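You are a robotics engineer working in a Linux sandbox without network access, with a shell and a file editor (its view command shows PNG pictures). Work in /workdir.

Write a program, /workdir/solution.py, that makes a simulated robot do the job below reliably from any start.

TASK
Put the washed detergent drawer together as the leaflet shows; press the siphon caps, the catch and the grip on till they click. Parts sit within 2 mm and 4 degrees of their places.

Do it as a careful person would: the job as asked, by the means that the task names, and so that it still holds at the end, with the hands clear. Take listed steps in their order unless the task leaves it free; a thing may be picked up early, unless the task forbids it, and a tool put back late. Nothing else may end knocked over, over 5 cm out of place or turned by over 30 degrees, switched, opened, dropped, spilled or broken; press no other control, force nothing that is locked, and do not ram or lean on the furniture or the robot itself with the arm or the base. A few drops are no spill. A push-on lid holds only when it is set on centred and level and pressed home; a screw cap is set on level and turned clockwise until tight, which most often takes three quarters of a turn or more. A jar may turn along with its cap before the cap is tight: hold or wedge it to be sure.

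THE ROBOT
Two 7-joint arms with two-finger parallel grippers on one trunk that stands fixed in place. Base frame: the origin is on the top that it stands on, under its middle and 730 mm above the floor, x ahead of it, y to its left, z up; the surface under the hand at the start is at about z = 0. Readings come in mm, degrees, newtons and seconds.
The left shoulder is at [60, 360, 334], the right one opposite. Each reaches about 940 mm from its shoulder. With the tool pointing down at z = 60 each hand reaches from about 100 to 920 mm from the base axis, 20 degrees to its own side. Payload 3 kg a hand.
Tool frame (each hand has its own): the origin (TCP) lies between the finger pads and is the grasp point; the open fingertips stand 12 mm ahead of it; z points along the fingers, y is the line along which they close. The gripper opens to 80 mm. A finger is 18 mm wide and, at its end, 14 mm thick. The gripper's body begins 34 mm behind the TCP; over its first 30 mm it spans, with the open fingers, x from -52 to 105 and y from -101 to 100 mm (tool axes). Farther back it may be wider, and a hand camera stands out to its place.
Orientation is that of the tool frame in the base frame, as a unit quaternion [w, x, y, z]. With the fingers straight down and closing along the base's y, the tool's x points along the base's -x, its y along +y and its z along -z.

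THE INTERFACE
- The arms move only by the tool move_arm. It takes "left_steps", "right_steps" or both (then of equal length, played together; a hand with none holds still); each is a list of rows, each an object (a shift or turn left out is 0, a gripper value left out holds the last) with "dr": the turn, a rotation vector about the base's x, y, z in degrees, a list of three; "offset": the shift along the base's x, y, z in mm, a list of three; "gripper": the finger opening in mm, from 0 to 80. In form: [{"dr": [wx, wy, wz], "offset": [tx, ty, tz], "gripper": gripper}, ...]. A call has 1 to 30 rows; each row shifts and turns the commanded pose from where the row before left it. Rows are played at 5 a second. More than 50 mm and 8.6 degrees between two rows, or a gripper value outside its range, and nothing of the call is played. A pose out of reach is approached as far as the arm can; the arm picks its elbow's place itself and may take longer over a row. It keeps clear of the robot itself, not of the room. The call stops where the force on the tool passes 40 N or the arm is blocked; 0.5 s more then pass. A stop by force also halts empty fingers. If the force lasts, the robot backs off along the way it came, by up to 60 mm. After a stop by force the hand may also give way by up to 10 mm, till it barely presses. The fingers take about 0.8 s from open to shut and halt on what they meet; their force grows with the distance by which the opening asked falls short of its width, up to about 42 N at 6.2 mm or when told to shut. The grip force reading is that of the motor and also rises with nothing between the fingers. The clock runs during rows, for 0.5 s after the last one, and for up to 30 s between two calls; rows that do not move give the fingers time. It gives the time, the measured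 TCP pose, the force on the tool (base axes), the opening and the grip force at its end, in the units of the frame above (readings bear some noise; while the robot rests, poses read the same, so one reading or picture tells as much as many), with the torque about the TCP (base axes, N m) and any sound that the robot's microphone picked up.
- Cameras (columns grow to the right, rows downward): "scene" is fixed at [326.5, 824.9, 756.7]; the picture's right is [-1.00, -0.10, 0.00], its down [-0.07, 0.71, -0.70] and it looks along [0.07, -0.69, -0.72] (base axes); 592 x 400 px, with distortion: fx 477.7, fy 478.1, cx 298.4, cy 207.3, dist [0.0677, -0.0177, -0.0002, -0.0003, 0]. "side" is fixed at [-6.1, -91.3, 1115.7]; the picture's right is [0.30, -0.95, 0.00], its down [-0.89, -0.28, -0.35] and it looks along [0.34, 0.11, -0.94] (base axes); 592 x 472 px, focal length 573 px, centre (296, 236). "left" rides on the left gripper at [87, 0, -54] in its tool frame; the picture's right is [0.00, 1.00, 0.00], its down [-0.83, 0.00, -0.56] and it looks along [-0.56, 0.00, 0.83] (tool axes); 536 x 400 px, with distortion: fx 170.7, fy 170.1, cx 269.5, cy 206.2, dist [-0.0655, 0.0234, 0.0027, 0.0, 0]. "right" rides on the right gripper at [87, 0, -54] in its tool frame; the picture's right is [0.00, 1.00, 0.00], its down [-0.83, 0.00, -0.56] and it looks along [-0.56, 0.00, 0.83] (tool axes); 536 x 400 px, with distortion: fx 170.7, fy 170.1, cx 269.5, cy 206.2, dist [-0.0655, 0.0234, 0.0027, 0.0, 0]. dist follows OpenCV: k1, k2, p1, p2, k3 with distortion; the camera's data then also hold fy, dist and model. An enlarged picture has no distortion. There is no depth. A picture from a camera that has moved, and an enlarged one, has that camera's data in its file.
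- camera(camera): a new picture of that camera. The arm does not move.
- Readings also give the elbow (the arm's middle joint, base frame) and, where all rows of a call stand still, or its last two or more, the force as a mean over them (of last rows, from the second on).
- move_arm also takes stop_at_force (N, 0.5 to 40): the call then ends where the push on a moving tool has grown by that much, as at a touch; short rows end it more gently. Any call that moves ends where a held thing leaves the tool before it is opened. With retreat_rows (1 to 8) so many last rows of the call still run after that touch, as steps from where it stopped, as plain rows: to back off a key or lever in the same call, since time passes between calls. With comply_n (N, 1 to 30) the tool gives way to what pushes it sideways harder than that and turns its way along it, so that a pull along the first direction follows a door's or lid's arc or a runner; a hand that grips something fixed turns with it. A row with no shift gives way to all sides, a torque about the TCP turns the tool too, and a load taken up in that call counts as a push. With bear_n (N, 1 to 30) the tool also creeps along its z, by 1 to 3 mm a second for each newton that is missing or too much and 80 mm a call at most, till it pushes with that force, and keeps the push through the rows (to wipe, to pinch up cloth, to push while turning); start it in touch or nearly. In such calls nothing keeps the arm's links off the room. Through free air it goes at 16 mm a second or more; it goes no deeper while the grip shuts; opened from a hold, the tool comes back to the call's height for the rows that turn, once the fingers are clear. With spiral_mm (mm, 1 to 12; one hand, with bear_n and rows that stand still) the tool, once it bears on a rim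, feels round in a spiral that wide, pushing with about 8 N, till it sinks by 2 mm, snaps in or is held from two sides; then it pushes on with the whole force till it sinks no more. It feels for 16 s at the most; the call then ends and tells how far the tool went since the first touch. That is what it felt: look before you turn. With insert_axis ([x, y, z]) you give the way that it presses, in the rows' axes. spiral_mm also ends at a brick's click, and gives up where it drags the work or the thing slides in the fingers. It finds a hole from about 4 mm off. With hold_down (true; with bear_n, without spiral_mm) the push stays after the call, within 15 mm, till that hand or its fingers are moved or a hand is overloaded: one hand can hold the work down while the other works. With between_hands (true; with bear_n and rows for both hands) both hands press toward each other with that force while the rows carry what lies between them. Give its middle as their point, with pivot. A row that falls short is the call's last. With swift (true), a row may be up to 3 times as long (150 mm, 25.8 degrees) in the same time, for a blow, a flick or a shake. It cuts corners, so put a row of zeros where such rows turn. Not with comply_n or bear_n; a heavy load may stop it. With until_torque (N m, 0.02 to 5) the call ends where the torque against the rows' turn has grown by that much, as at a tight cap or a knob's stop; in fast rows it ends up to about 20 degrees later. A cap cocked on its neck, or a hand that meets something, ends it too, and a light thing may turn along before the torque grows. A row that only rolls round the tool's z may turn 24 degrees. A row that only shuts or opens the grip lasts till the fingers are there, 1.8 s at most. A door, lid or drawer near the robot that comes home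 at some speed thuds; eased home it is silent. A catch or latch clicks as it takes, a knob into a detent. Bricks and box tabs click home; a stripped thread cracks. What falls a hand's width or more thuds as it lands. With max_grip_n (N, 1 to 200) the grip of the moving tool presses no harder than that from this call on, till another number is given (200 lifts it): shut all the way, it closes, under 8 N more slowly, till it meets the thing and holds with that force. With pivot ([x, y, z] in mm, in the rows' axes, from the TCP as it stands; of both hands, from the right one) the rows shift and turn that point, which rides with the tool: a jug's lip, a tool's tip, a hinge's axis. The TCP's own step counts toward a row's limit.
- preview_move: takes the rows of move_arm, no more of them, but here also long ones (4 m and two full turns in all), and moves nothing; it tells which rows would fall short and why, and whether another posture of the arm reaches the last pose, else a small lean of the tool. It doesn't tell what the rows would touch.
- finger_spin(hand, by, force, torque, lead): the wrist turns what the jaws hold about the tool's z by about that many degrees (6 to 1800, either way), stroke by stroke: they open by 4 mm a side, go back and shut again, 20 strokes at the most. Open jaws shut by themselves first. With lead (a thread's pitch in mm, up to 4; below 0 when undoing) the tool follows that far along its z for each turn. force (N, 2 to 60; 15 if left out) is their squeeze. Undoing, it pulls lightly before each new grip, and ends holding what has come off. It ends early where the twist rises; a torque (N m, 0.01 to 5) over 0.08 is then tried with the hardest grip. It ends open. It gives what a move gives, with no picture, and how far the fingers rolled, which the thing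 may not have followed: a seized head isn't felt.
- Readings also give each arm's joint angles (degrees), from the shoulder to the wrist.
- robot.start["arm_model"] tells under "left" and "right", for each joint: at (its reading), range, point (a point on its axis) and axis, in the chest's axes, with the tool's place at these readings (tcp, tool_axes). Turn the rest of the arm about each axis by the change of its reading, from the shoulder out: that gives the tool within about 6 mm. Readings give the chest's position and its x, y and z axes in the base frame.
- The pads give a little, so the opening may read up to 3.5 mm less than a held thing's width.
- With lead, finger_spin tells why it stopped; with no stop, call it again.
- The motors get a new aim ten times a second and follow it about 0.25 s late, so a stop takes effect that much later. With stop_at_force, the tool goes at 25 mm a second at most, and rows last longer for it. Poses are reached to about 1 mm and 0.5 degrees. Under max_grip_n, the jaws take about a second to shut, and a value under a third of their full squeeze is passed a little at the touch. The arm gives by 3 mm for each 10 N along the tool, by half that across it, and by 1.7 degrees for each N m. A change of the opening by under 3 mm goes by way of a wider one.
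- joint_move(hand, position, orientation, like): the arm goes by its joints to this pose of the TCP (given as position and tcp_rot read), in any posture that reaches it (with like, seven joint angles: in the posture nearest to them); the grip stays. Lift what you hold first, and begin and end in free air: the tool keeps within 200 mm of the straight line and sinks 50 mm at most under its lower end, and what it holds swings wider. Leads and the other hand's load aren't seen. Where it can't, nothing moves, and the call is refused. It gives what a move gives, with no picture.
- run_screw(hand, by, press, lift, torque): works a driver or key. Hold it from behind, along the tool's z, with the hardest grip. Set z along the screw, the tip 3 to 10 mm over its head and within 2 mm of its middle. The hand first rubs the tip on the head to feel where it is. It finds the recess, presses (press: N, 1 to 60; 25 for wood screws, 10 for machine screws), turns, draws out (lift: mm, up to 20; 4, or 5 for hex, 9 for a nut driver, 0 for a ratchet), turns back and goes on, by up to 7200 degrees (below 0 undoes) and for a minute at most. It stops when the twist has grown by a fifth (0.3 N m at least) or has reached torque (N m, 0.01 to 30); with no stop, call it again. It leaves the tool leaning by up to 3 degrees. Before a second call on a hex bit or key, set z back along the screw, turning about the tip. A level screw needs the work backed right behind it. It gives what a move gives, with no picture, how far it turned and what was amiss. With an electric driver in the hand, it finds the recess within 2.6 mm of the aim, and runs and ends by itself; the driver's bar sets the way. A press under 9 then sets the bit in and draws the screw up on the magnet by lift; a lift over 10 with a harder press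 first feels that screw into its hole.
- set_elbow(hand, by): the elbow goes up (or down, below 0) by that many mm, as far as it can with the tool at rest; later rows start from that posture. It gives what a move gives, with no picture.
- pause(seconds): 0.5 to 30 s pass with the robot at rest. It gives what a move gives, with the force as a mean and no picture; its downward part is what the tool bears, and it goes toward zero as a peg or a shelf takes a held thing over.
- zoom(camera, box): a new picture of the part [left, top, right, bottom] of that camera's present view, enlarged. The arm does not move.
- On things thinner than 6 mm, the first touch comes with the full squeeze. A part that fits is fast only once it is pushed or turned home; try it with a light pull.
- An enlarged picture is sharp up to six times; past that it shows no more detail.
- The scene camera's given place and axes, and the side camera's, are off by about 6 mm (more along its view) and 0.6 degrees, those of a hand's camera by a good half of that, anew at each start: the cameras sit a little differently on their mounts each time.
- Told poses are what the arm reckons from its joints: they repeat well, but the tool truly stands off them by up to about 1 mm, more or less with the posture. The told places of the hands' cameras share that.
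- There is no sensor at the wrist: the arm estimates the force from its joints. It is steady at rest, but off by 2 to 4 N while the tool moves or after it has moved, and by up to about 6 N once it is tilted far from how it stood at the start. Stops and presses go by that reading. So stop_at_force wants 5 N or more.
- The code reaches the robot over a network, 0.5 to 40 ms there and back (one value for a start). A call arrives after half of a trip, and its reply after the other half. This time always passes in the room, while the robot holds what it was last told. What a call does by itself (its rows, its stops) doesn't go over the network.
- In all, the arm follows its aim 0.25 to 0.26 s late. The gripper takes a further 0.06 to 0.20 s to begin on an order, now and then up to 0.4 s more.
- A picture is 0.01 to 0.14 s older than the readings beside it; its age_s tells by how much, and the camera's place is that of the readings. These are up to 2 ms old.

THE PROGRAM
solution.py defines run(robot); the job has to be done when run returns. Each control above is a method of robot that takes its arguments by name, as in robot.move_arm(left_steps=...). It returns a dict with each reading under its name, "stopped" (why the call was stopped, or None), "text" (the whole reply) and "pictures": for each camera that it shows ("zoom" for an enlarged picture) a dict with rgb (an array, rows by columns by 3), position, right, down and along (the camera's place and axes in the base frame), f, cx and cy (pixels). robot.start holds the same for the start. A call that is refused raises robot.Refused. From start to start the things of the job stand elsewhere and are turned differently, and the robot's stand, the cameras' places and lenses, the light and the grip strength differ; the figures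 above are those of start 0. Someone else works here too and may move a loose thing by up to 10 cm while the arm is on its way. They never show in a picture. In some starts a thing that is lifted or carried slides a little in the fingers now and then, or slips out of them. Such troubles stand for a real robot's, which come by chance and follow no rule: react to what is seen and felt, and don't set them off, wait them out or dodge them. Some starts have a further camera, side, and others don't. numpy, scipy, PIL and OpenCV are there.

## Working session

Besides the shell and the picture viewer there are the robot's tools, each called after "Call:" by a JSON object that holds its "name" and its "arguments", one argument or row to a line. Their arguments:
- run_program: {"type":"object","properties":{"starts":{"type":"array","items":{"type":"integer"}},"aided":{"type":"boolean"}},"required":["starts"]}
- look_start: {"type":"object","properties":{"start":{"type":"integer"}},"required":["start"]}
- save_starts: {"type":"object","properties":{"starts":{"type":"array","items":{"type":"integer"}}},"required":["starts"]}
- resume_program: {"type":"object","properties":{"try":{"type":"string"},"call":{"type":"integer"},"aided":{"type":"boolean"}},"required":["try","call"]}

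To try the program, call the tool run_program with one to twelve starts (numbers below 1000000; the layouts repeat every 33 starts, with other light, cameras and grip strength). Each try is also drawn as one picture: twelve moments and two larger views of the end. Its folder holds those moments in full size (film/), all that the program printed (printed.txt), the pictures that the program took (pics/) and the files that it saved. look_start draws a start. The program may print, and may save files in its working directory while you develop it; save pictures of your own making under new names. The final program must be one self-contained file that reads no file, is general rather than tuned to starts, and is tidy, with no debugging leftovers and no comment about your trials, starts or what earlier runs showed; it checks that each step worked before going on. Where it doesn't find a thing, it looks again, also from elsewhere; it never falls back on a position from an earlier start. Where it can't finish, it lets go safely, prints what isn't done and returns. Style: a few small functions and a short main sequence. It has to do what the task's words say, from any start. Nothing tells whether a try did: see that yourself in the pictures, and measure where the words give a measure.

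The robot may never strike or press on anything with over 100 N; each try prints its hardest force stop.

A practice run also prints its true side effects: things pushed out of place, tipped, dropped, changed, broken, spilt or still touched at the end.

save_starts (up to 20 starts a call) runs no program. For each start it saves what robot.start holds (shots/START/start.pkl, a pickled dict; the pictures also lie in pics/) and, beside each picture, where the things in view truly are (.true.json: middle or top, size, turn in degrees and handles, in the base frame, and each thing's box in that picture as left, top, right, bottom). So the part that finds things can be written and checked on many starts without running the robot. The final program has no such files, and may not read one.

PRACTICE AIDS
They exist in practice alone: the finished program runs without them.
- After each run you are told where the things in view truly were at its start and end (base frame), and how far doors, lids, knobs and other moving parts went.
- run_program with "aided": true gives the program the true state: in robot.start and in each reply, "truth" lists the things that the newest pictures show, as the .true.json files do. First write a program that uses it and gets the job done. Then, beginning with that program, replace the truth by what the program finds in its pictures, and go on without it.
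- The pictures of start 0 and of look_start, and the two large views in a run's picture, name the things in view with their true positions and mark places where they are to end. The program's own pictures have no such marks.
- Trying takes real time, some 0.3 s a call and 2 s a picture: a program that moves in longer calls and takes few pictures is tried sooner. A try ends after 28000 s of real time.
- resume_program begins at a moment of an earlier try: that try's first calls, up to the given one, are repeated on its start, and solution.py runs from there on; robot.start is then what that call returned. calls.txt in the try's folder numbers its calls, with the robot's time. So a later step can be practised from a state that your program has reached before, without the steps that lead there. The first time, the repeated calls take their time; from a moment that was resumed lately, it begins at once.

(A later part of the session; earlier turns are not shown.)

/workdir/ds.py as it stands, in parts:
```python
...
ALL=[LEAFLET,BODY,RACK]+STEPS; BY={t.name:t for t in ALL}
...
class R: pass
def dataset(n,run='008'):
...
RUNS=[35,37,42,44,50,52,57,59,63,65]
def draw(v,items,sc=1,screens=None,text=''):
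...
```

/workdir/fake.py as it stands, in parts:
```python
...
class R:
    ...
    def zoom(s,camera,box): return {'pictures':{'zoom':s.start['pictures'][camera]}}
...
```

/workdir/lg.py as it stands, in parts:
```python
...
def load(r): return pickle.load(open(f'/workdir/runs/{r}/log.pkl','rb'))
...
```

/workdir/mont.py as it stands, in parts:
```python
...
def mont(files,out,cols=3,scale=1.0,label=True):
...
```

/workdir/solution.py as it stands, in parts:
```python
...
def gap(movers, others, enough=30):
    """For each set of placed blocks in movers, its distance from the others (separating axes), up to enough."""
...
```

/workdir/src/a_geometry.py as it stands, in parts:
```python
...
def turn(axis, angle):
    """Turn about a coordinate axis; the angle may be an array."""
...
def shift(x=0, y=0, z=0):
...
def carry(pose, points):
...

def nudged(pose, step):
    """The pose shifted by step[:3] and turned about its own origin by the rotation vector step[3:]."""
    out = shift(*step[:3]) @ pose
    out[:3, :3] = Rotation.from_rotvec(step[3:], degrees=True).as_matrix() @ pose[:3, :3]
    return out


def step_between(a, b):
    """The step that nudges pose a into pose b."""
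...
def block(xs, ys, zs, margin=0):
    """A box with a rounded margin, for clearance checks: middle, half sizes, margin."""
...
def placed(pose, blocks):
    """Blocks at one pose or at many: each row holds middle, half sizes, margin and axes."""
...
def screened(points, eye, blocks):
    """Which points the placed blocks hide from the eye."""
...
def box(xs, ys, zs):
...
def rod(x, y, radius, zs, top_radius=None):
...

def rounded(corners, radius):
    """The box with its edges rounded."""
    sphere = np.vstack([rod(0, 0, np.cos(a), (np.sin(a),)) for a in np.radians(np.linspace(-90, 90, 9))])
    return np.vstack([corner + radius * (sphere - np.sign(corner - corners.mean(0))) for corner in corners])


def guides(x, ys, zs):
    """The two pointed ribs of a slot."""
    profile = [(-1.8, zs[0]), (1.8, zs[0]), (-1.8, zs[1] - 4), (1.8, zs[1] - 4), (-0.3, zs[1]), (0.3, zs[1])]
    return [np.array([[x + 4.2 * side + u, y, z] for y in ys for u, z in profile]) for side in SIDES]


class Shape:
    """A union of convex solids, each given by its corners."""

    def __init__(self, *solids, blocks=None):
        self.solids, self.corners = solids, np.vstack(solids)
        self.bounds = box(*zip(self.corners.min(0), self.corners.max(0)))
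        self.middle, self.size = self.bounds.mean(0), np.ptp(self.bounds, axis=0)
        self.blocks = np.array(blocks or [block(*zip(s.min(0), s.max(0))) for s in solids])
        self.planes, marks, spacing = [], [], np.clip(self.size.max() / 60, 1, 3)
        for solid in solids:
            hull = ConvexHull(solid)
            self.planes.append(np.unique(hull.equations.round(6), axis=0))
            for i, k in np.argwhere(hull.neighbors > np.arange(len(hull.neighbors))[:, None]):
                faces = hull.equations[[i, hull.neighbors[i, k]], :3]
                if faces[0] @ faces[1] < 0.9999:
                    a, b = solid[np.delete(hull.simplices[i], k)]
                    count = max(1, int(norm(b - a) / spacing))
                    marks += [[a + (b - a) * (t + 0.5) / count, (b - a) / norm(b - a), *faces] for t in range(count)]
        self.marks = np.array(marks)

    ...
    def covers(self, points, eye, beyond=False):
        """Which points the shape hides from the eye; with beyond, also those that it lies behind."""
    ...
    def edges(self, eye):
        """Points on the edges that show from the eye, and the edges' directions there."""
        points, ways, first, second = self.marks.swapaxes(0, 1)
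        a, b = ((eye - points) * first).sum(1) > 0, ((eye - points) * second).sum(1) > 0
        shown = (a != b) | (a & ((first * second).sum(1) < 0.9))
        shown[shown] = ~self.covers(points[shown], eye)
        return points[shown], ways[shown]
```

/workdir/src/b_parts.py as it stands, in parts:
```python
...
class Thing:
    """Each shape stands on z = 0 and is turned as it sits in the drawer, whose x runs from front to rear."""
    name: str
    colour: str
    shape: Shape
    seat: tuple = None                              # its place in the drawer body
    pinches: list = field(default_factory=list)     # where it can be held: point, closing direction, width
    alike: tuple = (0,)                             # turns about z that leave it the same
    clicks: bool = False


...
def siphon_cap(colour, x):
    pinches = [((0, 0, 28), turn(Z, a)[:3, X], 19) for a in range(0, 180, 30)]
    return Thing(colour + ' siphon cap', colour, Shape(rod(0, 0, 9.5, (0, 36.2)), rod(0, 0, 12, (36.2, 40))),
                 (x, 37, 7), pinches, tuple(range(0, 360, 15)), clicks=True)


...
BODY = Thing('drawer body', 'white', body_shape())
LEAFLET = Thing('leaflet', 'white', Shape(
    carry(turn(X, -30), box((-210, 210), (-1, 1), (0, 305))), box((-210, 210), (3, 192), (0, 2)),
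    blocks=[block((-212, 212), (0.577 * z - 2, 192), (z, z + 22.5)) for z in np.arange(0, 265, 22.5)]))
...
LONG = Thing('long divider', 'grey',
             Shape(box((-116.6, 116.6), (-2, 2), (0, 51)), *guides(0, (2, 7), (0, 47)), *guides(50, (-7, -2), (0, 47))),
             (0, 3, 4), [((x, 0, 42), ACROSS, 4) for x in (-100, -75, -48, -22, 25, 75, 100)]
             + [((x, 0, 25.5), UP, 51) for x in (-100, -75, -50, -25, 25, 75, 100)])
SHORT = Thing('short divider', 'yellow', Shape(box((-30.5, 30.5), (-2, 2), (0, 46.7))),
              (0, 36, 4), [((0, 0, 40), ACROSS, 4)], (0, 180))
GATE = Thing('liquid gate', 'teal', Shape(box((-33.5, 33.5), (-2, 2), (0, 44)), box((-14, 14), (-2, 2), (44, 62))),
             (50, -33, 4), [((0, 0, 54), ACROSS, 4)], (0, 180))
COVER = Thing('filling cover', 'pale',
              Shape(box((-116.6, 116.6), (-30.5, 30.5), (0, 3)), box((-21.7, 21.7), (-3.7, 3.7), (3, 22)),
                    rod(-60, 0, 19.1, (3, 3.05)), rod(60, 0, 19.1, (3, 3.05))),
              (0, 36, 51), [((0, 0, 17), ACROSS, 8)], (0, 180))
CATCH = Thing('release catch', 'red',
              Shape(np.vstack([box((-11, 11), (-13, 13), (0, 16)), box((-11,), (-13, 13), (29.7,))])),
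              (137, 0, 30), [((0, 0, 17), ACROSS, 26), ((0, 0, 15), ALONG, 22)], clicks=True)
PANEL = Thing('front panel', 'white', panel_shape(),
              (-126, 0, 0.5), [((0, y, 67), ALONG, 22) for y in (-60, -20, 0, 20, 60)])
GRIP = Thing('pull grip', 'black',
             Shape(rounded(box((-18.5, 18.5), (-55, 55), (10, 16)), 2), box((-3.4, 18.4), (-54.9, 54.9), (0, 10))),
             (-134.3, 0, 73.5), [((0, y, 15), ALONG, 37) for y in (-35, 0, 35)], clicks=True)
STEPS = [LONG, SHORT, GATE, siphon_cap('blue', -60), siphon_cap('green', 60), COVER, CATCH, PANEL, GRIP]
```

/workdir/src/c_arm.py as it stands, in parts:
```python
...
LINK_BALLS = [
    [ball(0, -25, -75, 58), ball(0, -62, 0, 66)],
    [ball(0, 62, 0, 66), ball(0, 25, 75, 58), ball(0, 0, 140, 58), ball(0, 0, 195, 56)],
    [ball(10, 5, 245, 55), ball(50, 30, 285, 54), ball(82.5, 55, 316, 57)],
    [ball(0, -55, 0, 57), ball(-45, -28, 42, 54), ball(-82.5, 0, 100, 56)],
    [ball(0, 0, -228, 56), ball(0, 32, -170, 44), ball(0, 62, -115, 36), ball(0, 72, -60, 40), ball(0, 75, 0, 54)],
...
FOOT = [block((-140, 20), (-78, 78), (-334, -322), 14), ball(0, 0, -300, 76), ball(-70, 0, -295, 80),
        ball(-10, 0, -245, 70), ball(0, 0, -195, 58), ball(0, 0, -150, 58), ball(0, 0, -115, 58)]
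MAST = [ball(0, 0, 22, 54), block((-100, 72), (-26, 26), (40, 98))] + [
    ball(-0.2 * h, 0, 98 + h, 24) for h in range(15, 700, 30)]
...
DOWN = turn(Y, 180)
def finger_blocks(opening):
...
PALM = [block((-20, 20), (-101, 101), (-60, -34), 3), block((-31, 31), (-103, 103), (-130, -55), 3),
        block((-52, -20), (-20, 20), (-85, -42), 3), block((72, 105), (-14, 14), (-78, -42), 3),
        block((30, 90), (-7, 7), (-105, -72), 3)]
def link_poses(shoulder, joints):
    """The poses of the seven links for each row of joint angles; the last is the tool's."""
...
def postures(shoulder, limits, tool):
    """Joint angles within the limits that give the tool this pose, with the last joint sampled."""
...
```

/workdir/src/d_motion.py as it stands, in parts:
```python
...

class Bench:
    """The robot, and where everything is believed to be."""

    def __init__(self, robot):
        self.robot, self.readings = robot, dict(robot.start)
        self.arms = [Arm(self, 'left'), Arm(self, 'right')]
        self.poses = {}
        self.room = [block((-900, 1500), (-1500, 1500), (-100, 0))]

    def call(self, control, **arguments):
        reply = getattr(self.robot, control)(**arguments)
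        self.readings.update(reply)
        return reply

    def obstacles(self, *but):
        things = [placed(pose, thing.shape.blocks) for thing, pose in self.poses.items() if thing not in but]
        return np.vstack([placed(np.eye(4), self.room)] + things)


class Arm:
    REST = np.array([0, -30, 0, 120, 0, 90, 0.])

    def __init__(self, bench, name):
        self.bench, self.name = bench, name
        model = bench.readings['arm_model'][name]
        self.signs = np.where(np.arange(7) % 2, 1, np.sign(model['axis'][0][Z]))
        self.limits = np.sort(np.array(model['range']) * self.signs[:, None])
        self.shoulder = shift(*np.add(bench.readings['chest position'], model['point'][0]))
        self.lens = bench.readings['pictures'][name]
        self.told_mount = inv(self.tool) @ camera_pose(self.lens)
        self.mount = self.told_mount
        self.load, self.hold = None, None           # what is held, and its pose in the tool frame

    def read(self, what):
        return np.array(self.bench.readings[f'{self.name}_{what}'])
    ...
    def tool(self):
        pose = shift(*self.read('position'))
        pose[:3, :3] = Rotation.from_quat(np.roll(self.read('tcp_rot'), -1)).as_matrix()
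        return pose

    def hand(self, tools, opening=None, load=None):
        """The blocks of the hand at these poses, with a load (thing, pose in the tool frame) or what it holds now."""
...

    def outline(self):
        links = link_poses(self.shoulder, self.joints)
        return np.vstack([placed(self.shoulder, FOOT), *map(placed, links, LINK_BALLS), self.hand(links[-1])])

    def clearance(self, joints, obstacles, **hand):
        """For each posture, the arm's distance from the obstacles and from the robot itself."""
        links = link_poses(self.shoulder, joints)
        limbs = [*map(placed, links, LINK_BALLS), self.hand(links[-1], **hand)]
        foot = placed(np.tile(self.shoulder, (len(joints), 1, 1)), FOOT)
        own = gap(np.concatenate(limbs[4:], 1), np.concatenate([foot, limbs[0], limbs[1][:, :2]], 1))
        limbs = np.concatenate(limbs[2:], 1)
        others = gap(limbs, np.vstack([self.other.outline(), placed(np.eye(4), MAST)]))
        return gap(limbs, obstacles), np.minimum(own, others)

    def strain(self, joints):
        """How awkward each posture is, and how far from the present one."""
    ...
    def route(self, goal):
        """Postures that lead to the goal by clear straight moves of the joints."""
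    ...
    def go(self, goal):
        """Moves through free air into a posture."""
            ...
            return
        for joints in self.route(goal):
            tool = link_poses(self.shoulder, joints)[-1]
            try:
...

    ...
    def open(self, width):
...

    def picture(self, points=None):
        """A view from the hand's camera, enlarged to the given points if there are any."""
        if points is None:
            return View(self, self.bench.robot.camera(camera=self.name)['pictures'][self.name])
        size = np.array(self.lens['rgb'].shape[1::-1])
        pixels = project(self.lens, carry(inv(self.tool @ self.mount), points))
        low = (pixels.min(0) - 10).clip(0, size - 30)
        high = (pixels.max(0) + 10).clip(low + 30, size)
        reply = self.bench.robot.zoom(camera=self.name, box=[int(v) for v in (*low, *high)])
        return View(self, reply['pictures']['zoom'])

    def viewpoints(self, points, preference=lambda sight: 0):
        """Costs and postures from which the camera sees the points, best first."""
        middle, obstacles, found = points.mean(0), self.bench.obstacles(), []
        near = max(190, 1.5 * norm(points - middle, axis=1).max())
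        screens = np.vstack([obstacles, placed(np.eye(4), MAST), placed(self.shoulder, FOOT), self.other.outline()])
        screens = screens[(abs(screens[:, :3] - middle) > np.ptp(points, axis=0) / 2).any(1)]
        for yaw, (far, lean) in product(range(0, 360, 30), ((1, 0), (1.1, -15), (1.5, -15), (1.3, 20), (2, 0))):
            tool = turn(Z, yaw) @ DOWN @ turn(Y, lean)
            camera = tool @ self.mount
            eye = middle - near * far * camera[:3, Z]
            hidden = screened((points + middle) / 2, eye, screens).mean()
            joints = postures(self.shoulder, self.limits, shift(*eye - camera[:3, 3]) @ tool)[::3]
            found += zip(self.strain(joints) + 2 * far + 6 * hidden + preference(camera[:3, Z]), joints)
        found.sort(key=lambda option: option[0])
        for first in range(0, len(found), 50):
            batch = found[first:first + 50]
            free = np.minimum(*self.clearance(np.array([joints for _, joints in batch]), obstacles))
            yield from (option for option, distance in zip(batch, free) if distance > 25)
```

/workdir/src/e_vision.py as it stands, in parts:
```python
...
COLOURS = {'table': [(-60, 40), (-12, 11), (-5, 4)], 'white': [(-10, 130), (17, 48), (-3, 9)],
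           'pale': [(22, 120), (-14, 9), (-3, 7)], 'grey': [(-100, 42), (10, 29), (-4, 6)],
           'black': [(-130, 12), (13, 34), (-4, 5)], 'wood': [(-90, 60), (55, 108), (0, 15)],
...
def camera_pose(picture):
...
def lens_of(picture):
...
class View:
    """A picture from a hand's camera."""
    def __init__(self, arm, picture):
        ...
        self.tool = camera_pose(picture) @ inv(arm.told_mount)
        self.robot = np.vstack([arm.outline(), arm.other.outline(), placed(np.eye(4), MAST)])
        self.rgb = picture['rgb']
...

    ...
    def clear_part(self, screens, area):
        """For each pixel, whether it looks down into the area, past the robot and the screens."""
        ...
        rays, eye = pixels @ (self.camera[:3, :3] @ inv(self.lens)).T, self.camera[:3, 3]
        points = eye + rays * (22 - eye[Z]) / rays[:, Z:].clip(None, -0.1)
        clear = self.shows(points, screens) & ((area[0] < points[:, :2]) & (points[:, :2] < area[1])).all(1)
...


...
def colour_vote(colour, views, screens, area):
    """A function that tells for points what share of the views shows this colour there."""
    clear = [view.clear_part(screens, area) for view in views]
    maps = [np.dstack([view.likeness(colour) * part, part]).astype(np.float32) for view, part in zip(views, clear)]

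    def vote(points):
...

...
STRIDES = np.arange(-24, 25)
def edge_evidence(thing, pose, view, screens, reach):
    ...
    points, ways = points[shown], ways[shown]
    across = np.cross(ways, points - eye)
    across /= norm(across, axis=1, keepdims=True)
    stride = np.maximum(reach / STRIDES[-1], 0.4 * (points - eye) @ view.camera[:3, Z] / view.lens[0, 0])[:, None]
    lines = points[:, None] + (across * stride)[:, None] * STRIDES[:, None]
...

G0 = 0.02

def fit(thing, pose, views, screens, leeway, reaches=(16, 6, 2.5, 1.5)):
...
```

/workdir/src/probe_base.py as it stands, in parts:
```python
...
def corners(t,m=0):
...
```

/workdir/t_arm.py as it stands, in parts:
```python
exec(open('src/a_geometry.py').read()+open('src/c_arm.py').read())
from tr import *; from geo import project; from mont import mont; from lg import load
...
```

```bash
cd /workdir && python3 - <<'EOF'
p='src/e_vision.py'; s=open(p).read()
a=s.index("G0 = 0.02")
s=s[:a]+'''def fit(thing, guess, views, screens, leeway, reaches=(16, 6, 2.5, 1.5), axes=np.eye(4)):
    """The pose at which the thing's edges best match the views, and how well (0 to 1). The leeway is how far the
    guess may be off along and about the axes; each round looks as far as its reach to both sides of every edge."""
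    pose, random, frame = guess, np.random.default_rng(0), np.kron(np.eye(2), axes[:3, :3]) / leeway
    prior = frame @ frame.T
    for reach in reaches:
        effect, peaks = map(np.vstack, zip(*[edge_evidence(thing, pose, view, screens, reach) for view in views]))
        if len(peaks) < 20:
            return guess, 0
        spread = gaussian_filter1d(peaks, 2, axis=1) * 5
        spread[:, [0, -1]] = 0
        drift, step = step_between(guess, pose), np.zeros(6)
        scatter = inv(effect.T @ effect / len(effect) / 6 ** 2 + prior)
        for _ in range(8):
            steps = random.multivariate_normal(step, scatter, 400)
            places = (effect @ steps.T + len(STRIDES) / 2).astype(int).clip(0, len(STRIDES) - 1)
            merit = np.take_along_axis(spread, places, 1).mean(0) - 0.004 * norm((steps + drift) @ frame, axis=1) ** 2
            best = steps[merit.argsort()[-30:]]
            step, scatter = best.mean(0), np.cov(best.T) * 1.2
        step = best[-1]
        for width in (2, 2, 2, 1.5, 1.5, 1.5):
            near = peaks * np.exp(-0.5 * ((STRIDES - (effect @ step)[:, None]) / width) ** 2) / len(peaks)
            step = np.linalg.solve(effect.T @ (effect * near.sum(1)[:, None]) + 0.1 * prior,
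                                   effect.T @ near @ STRIDES - 0.1 * prior @ drift)
        pose = nudged(pose, step)
    return pose, near.max(1).sum()


'''
s=s.replace("G0 ** 2","0.02 ** 2").replace("'grey': [(-100, 42), (10, 29), (-4, 6)]","'grey': [(-110, 42), (7, 44), (-4, 7)]").replace("(22 - eye[Z])","(14 - eye[Z])")
s=s.replace("    clear = [view.clear_part(screens, area) for view in views]","    clear = [view.clear_part(screens + 6 * np.isin(range(16), (3, 4, 5)), area) for view in views]")
s=s.replace("self.robot = np.vstack([arm.outline(), arm.other.outline(), placed(np.eye(4), MAST)])","self.robot = np.vstack([placed(np.eye(4), MAST)] + [each.outline(each.joints) for each in arm.bench.arms])")
open(p,'w').write(s)

p='src/b_parts.py'; s=open(p).read()
s=s.replace("seat: tuple = None   ","seat: np.ndarray = None").replace("(x, 37, 7), pinches","shift(x, 37, 7), pinches").replace("(0, 3, 4), [","shift(0, 3, 4), [")
s=s.replace("(0, 36, 4), [","shift(0, 36, 4) @ turn(Z, 90), [").replace("(50, -33, 4), [","shift(50, -33, 4) @ turn(Z, 90), [")
for k in ("(0, 36, 51), [","(137, 0, 30), [","(-126, 0, 0.5), [","(-134.3, 0, 73.5), ["): s=s.replace(k,"shift"+k)
s=s.replace("""pinches = [((0, 0, 28), turn(Z, a)[:3, X], 19) for a in range(0, 180, 30)]""","""pinches = [((0, 0, 28), turn(Z, a)[:3, X], 19) for a in range(0, 180, 30)]""").replace("tuple(range(0, 360, 15))","tuple(range(0, 360, 30))")
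open(p,'w').write(s)

p='src/d_motion.py'; s=open(p).read()
a=s.index("class Bench"); b=s.index("class Arm")
s=s[:a]+'''class Bench:
    """The robot, and where everything is believed to be."""

    def __init__(self, robot):
        self.robot, self.readings = robot, dict(robot.start)
        self.arms = [Arm(self, 'left'), Arm(self, 'right')]
        self.area = np.array([(-100, -490), (720, 490)])        # the part of the table known to be free of walls
        self.poses, self.fitted, self.views = {}, [], []

    def call(self, control, **arguments):
        reply = getattr(self.robot, control)(**arguments)
        self.readings.update(reply)
        return reply

    def note(self, thing, pose):
        """Records where a thing is; what is fitted to the drawer body goes along with it."""
        for part in self.fitted if thing is BODY else []:
            self.poses[part] = pose @ inv(self.poses[BODY]) @ self.poses[part]
        self.poses[thing] = pose

    def things(self, *but):
        blocks = [placed(pose, thing.shape.blocks) for thing, pose in self.poses.items() if thing not in but]
        return np.vstack(blocks or [np.zeros((0, 16))])

    def obstacles(self, *but):
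        """The things, the table and its two walls; till the leaflet is found, all room that it might take up."""
        (far, left), wide = self.area[1], (-1500, 1500)
        room = [block(wide, wide, (-100, 0)), block((far, 1500), wide, wide), block(wide, (left, 1500), wide)]
        if LEAFLET not in self.poses:
            room.append(block((150, 1500), wide, (0, 275)))
        return np.vstack([placed(np.eye(4), room), self.things(*but)])


'''+s[b:]
s=s.replace("REST = np.array([0, -30, 0, 120, 0, 90, 0.])","REST = np.array([0, -40, 0, 105, 0, 115, 0.])")
s=s.replace("""        self.lens = bench.readings['pictures'][name]
        self.told_mount = inv(self.tool) @ camera_pose(self.lens)
""","""        self.first_picture = bench.readings['pictures'][name]
        self.bias = np.zeros(3)                     # from the told tool position to that of the latest picture
        self.told_mount = inv(self.tool) @ camera_pose(self.first_picture)
""")
s=s.replace("pose = shift(*self.read('position'))","pose = shift(*self.read('position') + self.bias)")
s=s.replace('''    def outline(self):
        links = link_poses(self.shoulder, self.joints)
        return np.vstack([placed(self.shoulder, FOOT), *map(placed, links, LINK_BALLS), self.hand(links[-1])])
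''','''    def outline(self, joints):
        links = link_poses(self.shoulder, joints)
        return np.vstack([placed(self.shoulder, FOOT), *map(placed, links, LINK_BALLS + [PALM + finger_blocks(self.opening)])])

    def neighbours(self):
        """The mast and the other arm, which makes way unless it holds something."""
        other = self.other
        return np.vstack([placed(np.eye(4), MAST), other.outline(other.joints if other.load else self.REST)])
''')
s=s.replace("others = gap(limbs, np.vstack([self.other.outline(), placed(np.eye(4), MAST)]))\n        return gap(limbs, obstacles), np.minimum(own, others)","return gap(limbs, obstacles), np.minimum(own, gap(limbs, self.neighbours()))")
s=s.replace("""            return
        for joints in self.route(goal):""","""            return
        if goal is not self.REST and not self.other.load:
            self.other.go(self.REST)
        for joints in self.route(goal):""")
a=s.index("    def picture("); b=s.index("        found.sort")
s=s[:a]+'''    def picture(self, points=None):
        """A view from the hand's camera, enlarged to the given points if there are any."""
        if points is None:
            picture = self.bench.robot.camera(camera=self.name)['pictures'][self.name]
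        else:
            size = np.array(self.first_picture['rgb'].shape[1::-1])
            rays = carry(inv(self.tool @ self.mount), points)
            pixels = cv2.projectPoints((rays / rays[:, 2:].clip(1)).clip(-2, 2), np.zeros(3), np.zeros(3),
                                       lens_of(self.first_picture), np.array(self.first_picture.get('dist', [0.] * 5)))[0][:, 0]
            low = (pixels.min(0) - 12).clip(0, size - 30)
            high = (pixels.max(0) + 12).clip(low + 30, size)
            picture = self.bench.robot.zoom(camera=self.name, box=[int(v) for v in (*low, *high)])['pictures']['zoom']
        view = View(self, picture)
        self.bias = view.tool[:3, 3] - self.read('position')
        return view

    def viewpoints(self, points, used=()):
        """Costs and postures from which the camera sees the points from another side than the used views, best first."""
        middle, obstacles, found = points.mean(0), self.bench.obstacles(), []
        near = max(190, 1.5 * norm(points - middle, axis=1).max())
        screens = np.vstack([obstacles, placed(self.shoulder, FOOT), self.neighbours()])
        screens = screens[(abs(screens[:, :3] - middle) > np.ptp(points, axis=0) / 2).any(1)]
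        for yaw, (far, lean) in product(range(0, 360, 30), ((1, -10), (1.1, 5), (1.5, -10), (1.3, 20), (2, 0))):
            tool = turn(Z, yaw) @ DOWN @ turn(Y, lean)
            camera = tool @ self.mount
            eye = middle - near * far * camera[:3, Z]
            hidden = screened((points + middle) / 2, eye, screens).mean()
            stale = sum(max(0, camera[:3, Z] @ view.camera[:3, Z] - 0.5) for view in used)
            joints = postures(self.shoulder, self.limits, shift(*eye - camera[:3, 3]) @ tool)[::3]
            found += zip(self.strain(joints) + 2 * far + 6 * hidden + 6 * stale, joints)
'''+s[b:]
open(p,'w').write(s)
EOF
cat > t_bias.py <<'EOF'
from ds import *
PP=pickle.load(open('poses.pkl','rb')); M=pickle.load(open('mounts.pkl','rb')); R={}; rg=np.random.default_rng(1)
for n in RUNS:
    b,V,T=dataset(n); PP[n]['leaflet']=T[LEAFLET]; b.poses={t:PP[n][t.name] for t in ALL}
    for a,m in zip(b.arms,M[n]): a.mount=m
    for v in V:
        if v.tag=='survey': continue
        th=BY[v.tag]
        if 'cap' in v.tag: th=min(STEPS[3:5],key=lambda t:norm((b.poses[t]-T[th])[:3,3]))
        p0=b.poses[th].copy(); z=6 if th in(SHORT,GATE) else p0[2,3] if th is LONG else 0; p0[2,3]=z
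        p,q=fit(th,p0,[v],b.things(th),[6,6,3,.4,.4,4],(4,2,1.5))
        g=nudged(p0,rg.normal(0,1,6)*[4,4,0,0,0,4]); p2,q2=fit(th,g,[v],b.things(th),[8,8,.8,.4,.4,6])
        w=nudged(p0,[*(turn(Z,rg.uniform(0,360))[:2,0]*35),0,0,0,rg.uniform(-40,40)]); qw=fit(th,w,[v],b.things(th),[8,8,.8,.4,.4,6])[1]
        e=step_between(p0,p2); R.setdefault(th.name,[]).append([p[2,3]-z,q,q2,norm(e[:3]),abs(e[5]),qw])
for k,r in R.items():
    r=np.array(r); print(k.ljust(17),'z %.2f +-%.2f  q %.2f | q2 min %.2f err med %.1f max %.1f yaw max %.1f | wrong med %.2f max %.2f'%(np.median(r[:,0]),r[:,0].std(),r[:,1].mean(),r[:,2].min(),np.median(r[:,3]),r[:,3].max(),r[:,4].max(),np.median(r[:,5]),r[:,5].max()))
EOF
python3 t_bias.py
```

```text
drawer body       z 0.08 +-0.25  q 0.51 | q2 min 0.39 err med 0.4 max 2.5 yaw max 0.8 | wrong med 0.13 max 0.31
long divider      z -0.32 +-0.81  q 0.64 | q2 min 0.49 err med 0.4 max 2.2 yaw max 0.3 | wrong med 0.15 max 0.63
short divider     z -2.25 +-1.40  q 0.60 | q2 min 0.48 err med 1.4 max 3.5 yaw max 0.7 | wrong med 0.14 max 0.59
liquid gate       z -1.92 +-1.08  q 0.49 | q2 min 0.38 err med 1.1 max 4.3 yaw max 1.2 | wrong med 0.16 max 0.30
blue siphon cap   z -1.00 +-0.39  q 0.55 | q2 min 0.46 err med 0.9 max 1.3 yaw max 7.4 | wrong med 0.09 max 0.14
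green siphon cap  z -1.08 +-0.63  q 0.48 | q2 min 0.00 err med 1.0 max 9.8 yaw max 8.5 | wrong med 0.08 max 0.17
filling cover     z 0.93 +-0.35  q 0.66 | q2 min 0.53 err med 0.8 max 1.3 yaw max 0.3 | wrong med 0.08 max 0.47
release catch     z -2.06 +-1.08  q 0.59 | q2 min 0.39 err med 1.5 max 3.1 yaw max 0.9 | wrong med 0.12 max 0.30
front panel       z 0.88 +-1.00  q 0.46 | q2 min 0.36 err med 0.5 max 1.1 yaw max 0.1 | wrong med 0.13 max 0.34
pull grip         z -1.19 +-1.31  q 0.62 | q2 min 0.39 err med 1.1 max 2.2 yaw max 0.4 | wrong med 0.10 max 0.47
```

```bash
cd /workdir && python3 - <<'EOF'
p='src/a_geometry.py'; s=open(p).read()
a=s.index("def rounded"); b=s.index("def guides"); s=s[:a]+s[b:]
s=s.replace('"""A union of convex solids, each given by its corners."""','"""A union of convex solids, each given by its corners, with their edges rounded by a radius."""')
s=s.replace("blocks=None):\n        self.solids, self.corners = solids, np.vstack(solids)","radius=0, blocks=None):\n        self.solids, self.radius, self.corners = solids, radius, np.vstack(solids)")
a=s.index("        a, b = ((eye - points)")
s=s[:a]+'''        a, b, bend = dot(eye - points, first) > 0, dot(eye - points, second) > 0, dot(first, second)
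        shown = ((a != b) | (a & (bend < 0.9)))[:, 0]
        shown[shown] = ~self.covers(points[shown], eye)
        across, between = np.cross(ways, points - eye), first + second
        outward = unit(np.where(a != b, across * dot(across, between), between))
        return (points + self.radius * (outward - between / (1 + bend)))[shown], ways[shown]


'''
s=s.replace('''def nudged(''','''def dot(a, b):
    return (a * b).sum(-1, keepdims=True)


def unit(vectors):
    return vectors / (norm(vectors, axis=-1, keepdims=True) + 1e-12)


def nudged(''')
open(p,'w').write(s)
p='src/b_parts.py'; s=open(p).read()
s=s.replace("Shape(rounded(box((-18.5, 18.5), (-55, 55), (10, 16)), 2), box((-3.4, 18.4), (-54.9, 54.9), (0, 10)))","Shape(box((-18.5, 18.5), (-55, 55), (10, 16)), box((-3.5, 18.5), (-55, 55), (0, 10)), radius=2)")
open(p,'w').write(s)
p='src/e_vision.py'; s=open(p).read()
s=s.replace("    across = np.cross(ways, points - eye)\n    across /= norm(across, axis=1, keepdims=True)\n","    across = unit(np.cross(ways, points - eye))\n")
open(p,'w').write(s)
EOF
cat > t_res.py <<'EOF'
from ds import *
PP=pickle.load(open('poses.pkl','rb')); M=pickle.load(open('mounts.pkl','rb')); ims=[]; D={}
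for n in RUNS:
    b,V,T=dataset(n); PP[n]['leaflet']=T[LEAFLET]; b.poses={t:PP[n][t.name] for t in ALL}
    for a,m in zip(b.arms,M[n]): a.mount=m
    for v in V:
        if v.tag in('survey',BODY.name): continue
        th=BY[v.tag]
        if 'cap' in v.tag: th=min(STEPS[3:5],key=lambda t:norm((b.poses[t]-T[th])[:3,3]))
        if th is LONG and n in (37,44,50,52,59): continue
        p0=b.poses[th].copy(); p0[2,3]=6 if th in(SHORT,GATE) else 0
        if th is GRIP: p0=T[th]
        D.setdefault(th,[]).append((v,p0,b.things(th)))
for th,L in D.items():
    s=th.name.ljust(17); r0=th.shape.radius
    for r in (0,.7,1.4,2.5):
        th.shape.radius=r; F=[fit(th,p0,[v],sc,[6,6,3,.4,.4,4],(5,2,1.5)) for v,p0,sc in L]; z=np.array([f[0][2,3]-l[1][2,3] for f,l in zip(F,L)])
        s+=' | r%.1f z %5.2f +-%.2f q %.2f'%(r,np.median(z),1.5*np.median(abs(z-np.median(z))),np.median([f[1] for f in F]))
    print(s); th.shape.radius=r0
    if th in (SHORT,GATE,CATCH,PANEL):
        for v,p0,sc in (L[4],L[7],L[11]):
            p=fit(th,p0,[v],sc,[6,6,.05,.1,.1,4],(5,3,2))[0]; ims.append(draw(v,[(th,p)],1,sc))
mont(ims,'pics/m.png',3,1)
EOF
python3 t_res.py
```

```text
long divider      | r0.0 z -0.72 +-0.72 q 0.68 | r0.7 z  0.10 +-1.20 q 0.60 | r1.4 z  0.71 +-0.79 q 0.49 | r2.5 z  0.78 +-1.00 q 0.45
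short divider     | r0.0 z -2.56 +-1.05 q 0.58 | r0.7 z  0.13 +-1.24 q 0.45 | r1.4 z  0.05 +-1.10 q 0.42 | r2.5 z  1.02 +-0.79 q 0.41
liquid gate       | r0.0 z -1.97 +-0.94 q 0.48 | r0.7 z -0.76 +-0.78 q 0.48 | r1.4 z  0.69 +-0.51 q 0.40 | r2.5 z  1.46 +-0.62 q 0.36
blue siphon cap   | r0.0 z -1.01 +-0.42 q 0.55 | r0.7 z  0.29 +-1.78 q 0.48 | r1.4 z -0.17 +-1.13 q 0.43 | r2.5 z  0.39 +-1.13 q 0.36
green siphon cap  | r0.0 z -1.08 +-0.36 q 0.49 | r0.7 z  0.75 +-0.94 q 0.44 | r1.4 z -0.05 +-1.46 q 0.39 | r2.5 z -0.13 +-1.23 q 0.34
filling cover     | r0.0 z  0.94 +-0.28 q 0.65 | r0.7 z  1.34 +-0.26 q 0.63 | r1.4 z  1.87 +-0.24 q 0.57 | r2.5 z  2.66 +-0.47 q 0.52
release catch     | r0.0 z -2.03 +-0.96 q 0.59 | r0.7 z  0.32 +-1.11 q 0.58 | r1.4 z  2.32 +-0.43 q 0.55 | r2.5 z  5.95 +-1.39 q 0.52
front panel       | r0.0 z  0.78 +-0.79 q 0.47 | r0.7 z  1.23 +-0.62 q 0.48 | r1.4 z  1.59 +-0.59 q 0.48 | r2.5 z  2.93 +-0.91 q 0.42
pull grip         | r0.0 z -4.91 +-2.91 q 0.54 | r0.7 z -3.47 +-1.29 q 0.54 | r1.4 z -1.93 +-0.79 q 0.54 | r2.5 z -0.09 +-0.85 q 0.52
```

View /workdir/pics/m.png

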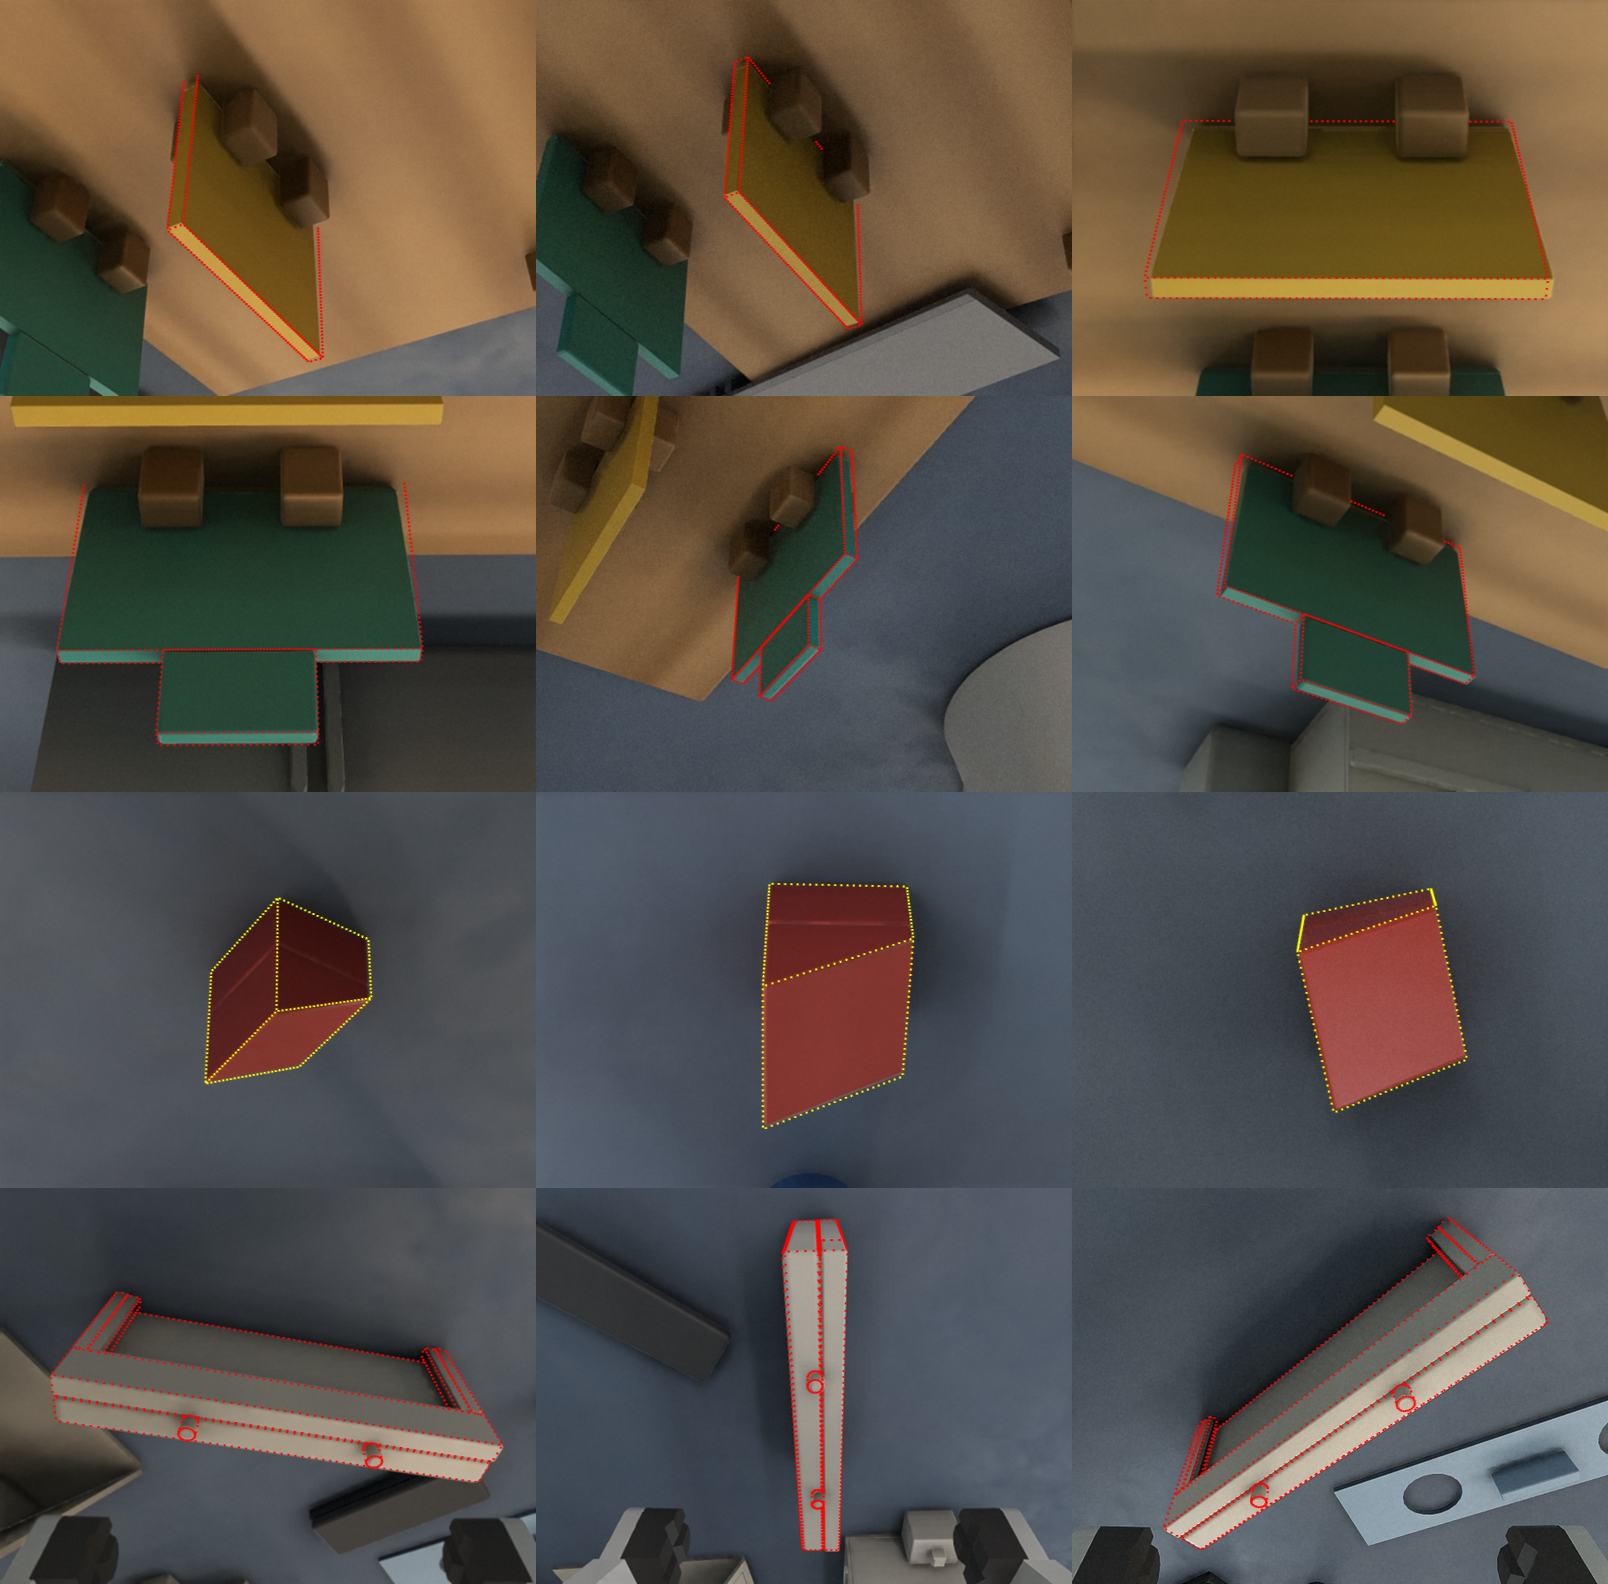

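```bash
cd /workdir && python3 - <<'EOF'
s=open('t_res.py').read(); s=s[:s.index("for th,L in D.items()")]
s+='''
def plate(hx,hy,h,tx,ty): return np.vstack([box((tx-hx,hx-tx),(ty-hy,hy-ty),(0,)),box((-hx,hx),(-hy,hy),(h,))])
def test(th,name,shape):
    L=D[th]; th.shape=shape; F=[fit(th,p0,[v],sc,[6,6,3,.4,.4,4],(5,2,1.5)) for v,p0,sc in L]; z=np.array([f[0][2,3]-l[1][2,3] for f,l in zip(F,L)])
    print(th.name,name,'z %5.2f +-%.2f q %.3f'%(np.median(z),1.5*np.median(abs(z-np.median(z))),np.mean([f[1] for f in F])))
exec(sys.argv[1])
'''
open('t_res2.py','w').write(s)
EOF
python3 t_res2.py "
for tx,ty in ((1,0),(1.5,0),(2,0),(1.5,.6),(1.5,1.2)):
    test(SHORT,(tx,ty),Shape(plate(30.6,2,47,tx,ty),radius=.3))
    test(GATE,(tx,ty),Shape(plate(33.6,2,44,tx,ty),box((-14, 14), (-2, 2), (44, 62)),radius=.3))
    test(LONG,(tx,ty),Shape(plate(116.6,2,51,tx,ty),*guides(0, (2, 7), (0, 47)), *guides(50, (-7, -2), (0, 47)),radius=.3))
" | sort > /tmp/a.txt &
python3 t_res2.py "
for t,h in ((0,3),(1.5,3),(0,4),(1.5,4)):
    test(COVER,(t,h),Shape(plate(116.6,30.6,h,t,t),box((-22, 22), (-4, 4), (h, 22)),rod(-60, 0, 19.1, (h, h+.05)), rod(60, 0, 19.1, (h, h+.05)),radius=.3))
for r,h in ((9.5,36),(9.2,36),(9,36),(9.5,37),(9.2,37)):
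    test(STEPS[3],(r,h),Shape(rod(0, 0, r, (0, h)), rod(0, 0, 12, (h, 40)),radius=.4))
" > /tmp/b.txt; wait; cat /tmp/a.txt /tmp/b.txt
```

```text
liquid gate (1, 0) z -1.62 +-0.58 q 0.538
liquid gate (1.5, 0) z -0.99 +-0.59 q 0.576
liquid gate (1.5, 0.6) z -0.63 +-0.44 q 0.546
liquid gate (1.5, 1.2) z -0.35 +-0.82 q 0.498
liquid gate (2, 0) z  0.10 +-0.70 q 0.527
long divider (1, 0) z -0.05 +-0.67 q 0.665
long divider (1.5, 0) z  0.26 +-0.65 q 0.666
long divider (1.5, 0.6) z  0.42 +-0.77 q 0.662
long divider (1.5, 1.2) z  0.97 +-0.94 q 0.612
long divider (2, 0) z  0.49 +-0.71 q 0.656
short divider (1, 0) z -1.25 +-0.49 q 0.691
short divider (1.5, 0) z -0.50 +-0.79 q 0.721
short divider (1.5, 0.6) z -0.07 +-0.63 q 0.699
short divider (1.5, 1.2) z  0.39 +-0.76 q 0.649
short divider (2, 0) z  0.23 +-0.89 q 0.660
filling cover (0, 3) z  1.02 +-0.36 q 0.659
filling cover (1.5, 3) z  1.29 +-0.23 q 0.700
filling cover (0, 4) z -0.01 +-0.30 q 0.685
filling cover (1.5, 4) z  0.25 +-0.27 q 0.715
blue siphon cap (9.5, 36) z -0.10 +-0.43 q 0.519
blue siphon cap (9.2, 36) z  0.94 +-0.16 q 0.493
blue siphon cap (9, 36) z  1.17 +-0.40 q 0.396
blue siphon cap (9.5, 37) z -0.22 +-0.59 q 0.459
blue siphon cap (9.2, 37) z  1.24 +-0.24 q 0.444
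```

```bash
cd /workdir && python3 - <<'EOF'
p='src/a_geometry.py'; s=open(p).read()
s=s.replace('''def guides(''','''def tapered(top, bottom, height):
    """A block with these half sizes at its top and at its bottom."""
    return np.vstack([box((-x, x), (-y, y), (z,)) for (x, y), z in ((top, height), (bottom, 0))])


def guides(''')
open(p,'w').write(s)
p='src/b_parts.py'; s=open(p).read()
def rep(a,b):
    global s
    assert a in s,a
    s=s.replace(a,b)
rep("Shape(box((-116.6, 116.6), (-2, 2), (0, 51)), *guides(0, (2, 7), (0, 47)), *guides(50, (-7, -2), (0, 47))),","Shape(tapered((116.6, 2), (115.1, 2), 51), *guides(0, (2, 7), (0, 47)), *guides(50, (-7, -2), (0, 47)),\n                   radius=0.2),")
rep("Shape(box((-30.5, 30.5), (-2, 2), (0, 46.7)))","Shape(tapered((30.6, 2), (29.1, 2), 47), radius=0.4)")
rep(" Shape(box((-33.5, 33.5), (-2, 2), (0, 44)), box((-14, 14), (-2, 2), (44, 62)))","\n             Shape(tapered((33.6, 2), (32, 2), 44), box((-14, 14), (-2, 2), (44, 62)), radius=0.5)")
rep("box((-116.6, 116.6), (-30.5, 30.5), (0, 3)), box((-21.7, 21.7), (-3.7, 3.7), (3, 22))","tapered((116.6, 30.6), (115.1, 29.1), 4), box((-21.7, 21.7), (-3.7, 3.7), (4, 22))")
rep("(3, 3.05)","(4, 4.05)")
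rep("Shape(rod(0, 0, 9.5, (0, 36.2)), rod(0, 0, 12, (36.2, 40)))","Shape(rod(0, 0, 9.5, (0, 36)), rod(0, 0, 12, (36, 40)), radius=0.4)")
rep("(29.7,))]))","(29.7,))]), radius=0.6)")
rep("radius=2)","radius=2.5)")
open(p,'w').write(s)
p='src/e_vision.py'; s=open(p).read()
rep("    return pose, near.max(1).sum()\n","""    weights = (unit(effect[:, :3]) @ turn(Z, np.arange(0, 180, 5))[:, :3, X].T) ** 4
    return pose, len(peaks) * (near.max(1).mean() + (near.max(1) @ weights / weights.sum(0)).min()) / 2
""")
open(p,'w').write(s)
EOF
python3 t_bias.py
```

```text
drawer body       z 0.08 +-0.25  q 0.49 | q2 min 0.37 err med 0.4 max 2.5 yaw max 0.8 | wrong med 0.12 max 0.23
long divider      z 0.40 +-0.63  q 0.60 | q2 min 0.39 err med 0.4 max 1.6 yaw max 0.7 | wrong med 0.13 max 0.63
short divider     z -0.21 +-0.58  q 0.63 | q2 min 0.37 err med 0.8 max 3.3 yaw max 0.3 | wrong med 0.09 max 0.37
liquid gate       z -0.43 +-0.68  q 0.52 | q2 min 0.39 err med 0.6 max 4.0 yaw max 0.5 | wrong med 0.13 max 0.21
blue siphon cap   z -0.11 +-0.42  q 0.49 | q2 min 0.40 err med 0.5 max 1.2 yaw max 8.6 | wrong med 0.06 max 0.09
green siphon cap  z -0.12 +-0.47  q 0.43 | q2 min 0.00 err med 0.7 max 9.8 yaw max 7.8 | wrong med 0.05 max 0.12
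filling cover     z -0.16 +-0.32  q 0.70 | q2 min 0.18 err med 0.4 max 6.0 yaw max 5.8 | wrong med 0.08 max 0.33
release catch     z 0.01 +-0.94  q 0.56 | q2 min 0.38 err med 0.7 max 1.6 yaw max 1.0 | wrong med 0.09 max 0.22
front panel       z 0.88 +-1.00  q 0.42 | q2 min 0.31 err med 0.5 max 1.1 yaw max 0.1 | wrong med 0.10 max 0.20
pull grip         z 0.32 +-1.93  q 0.47 | q2 min 0.35 err med 1.4 max 3.3 yaw max 0.4 | wrong med 0.09 max 0.24
```

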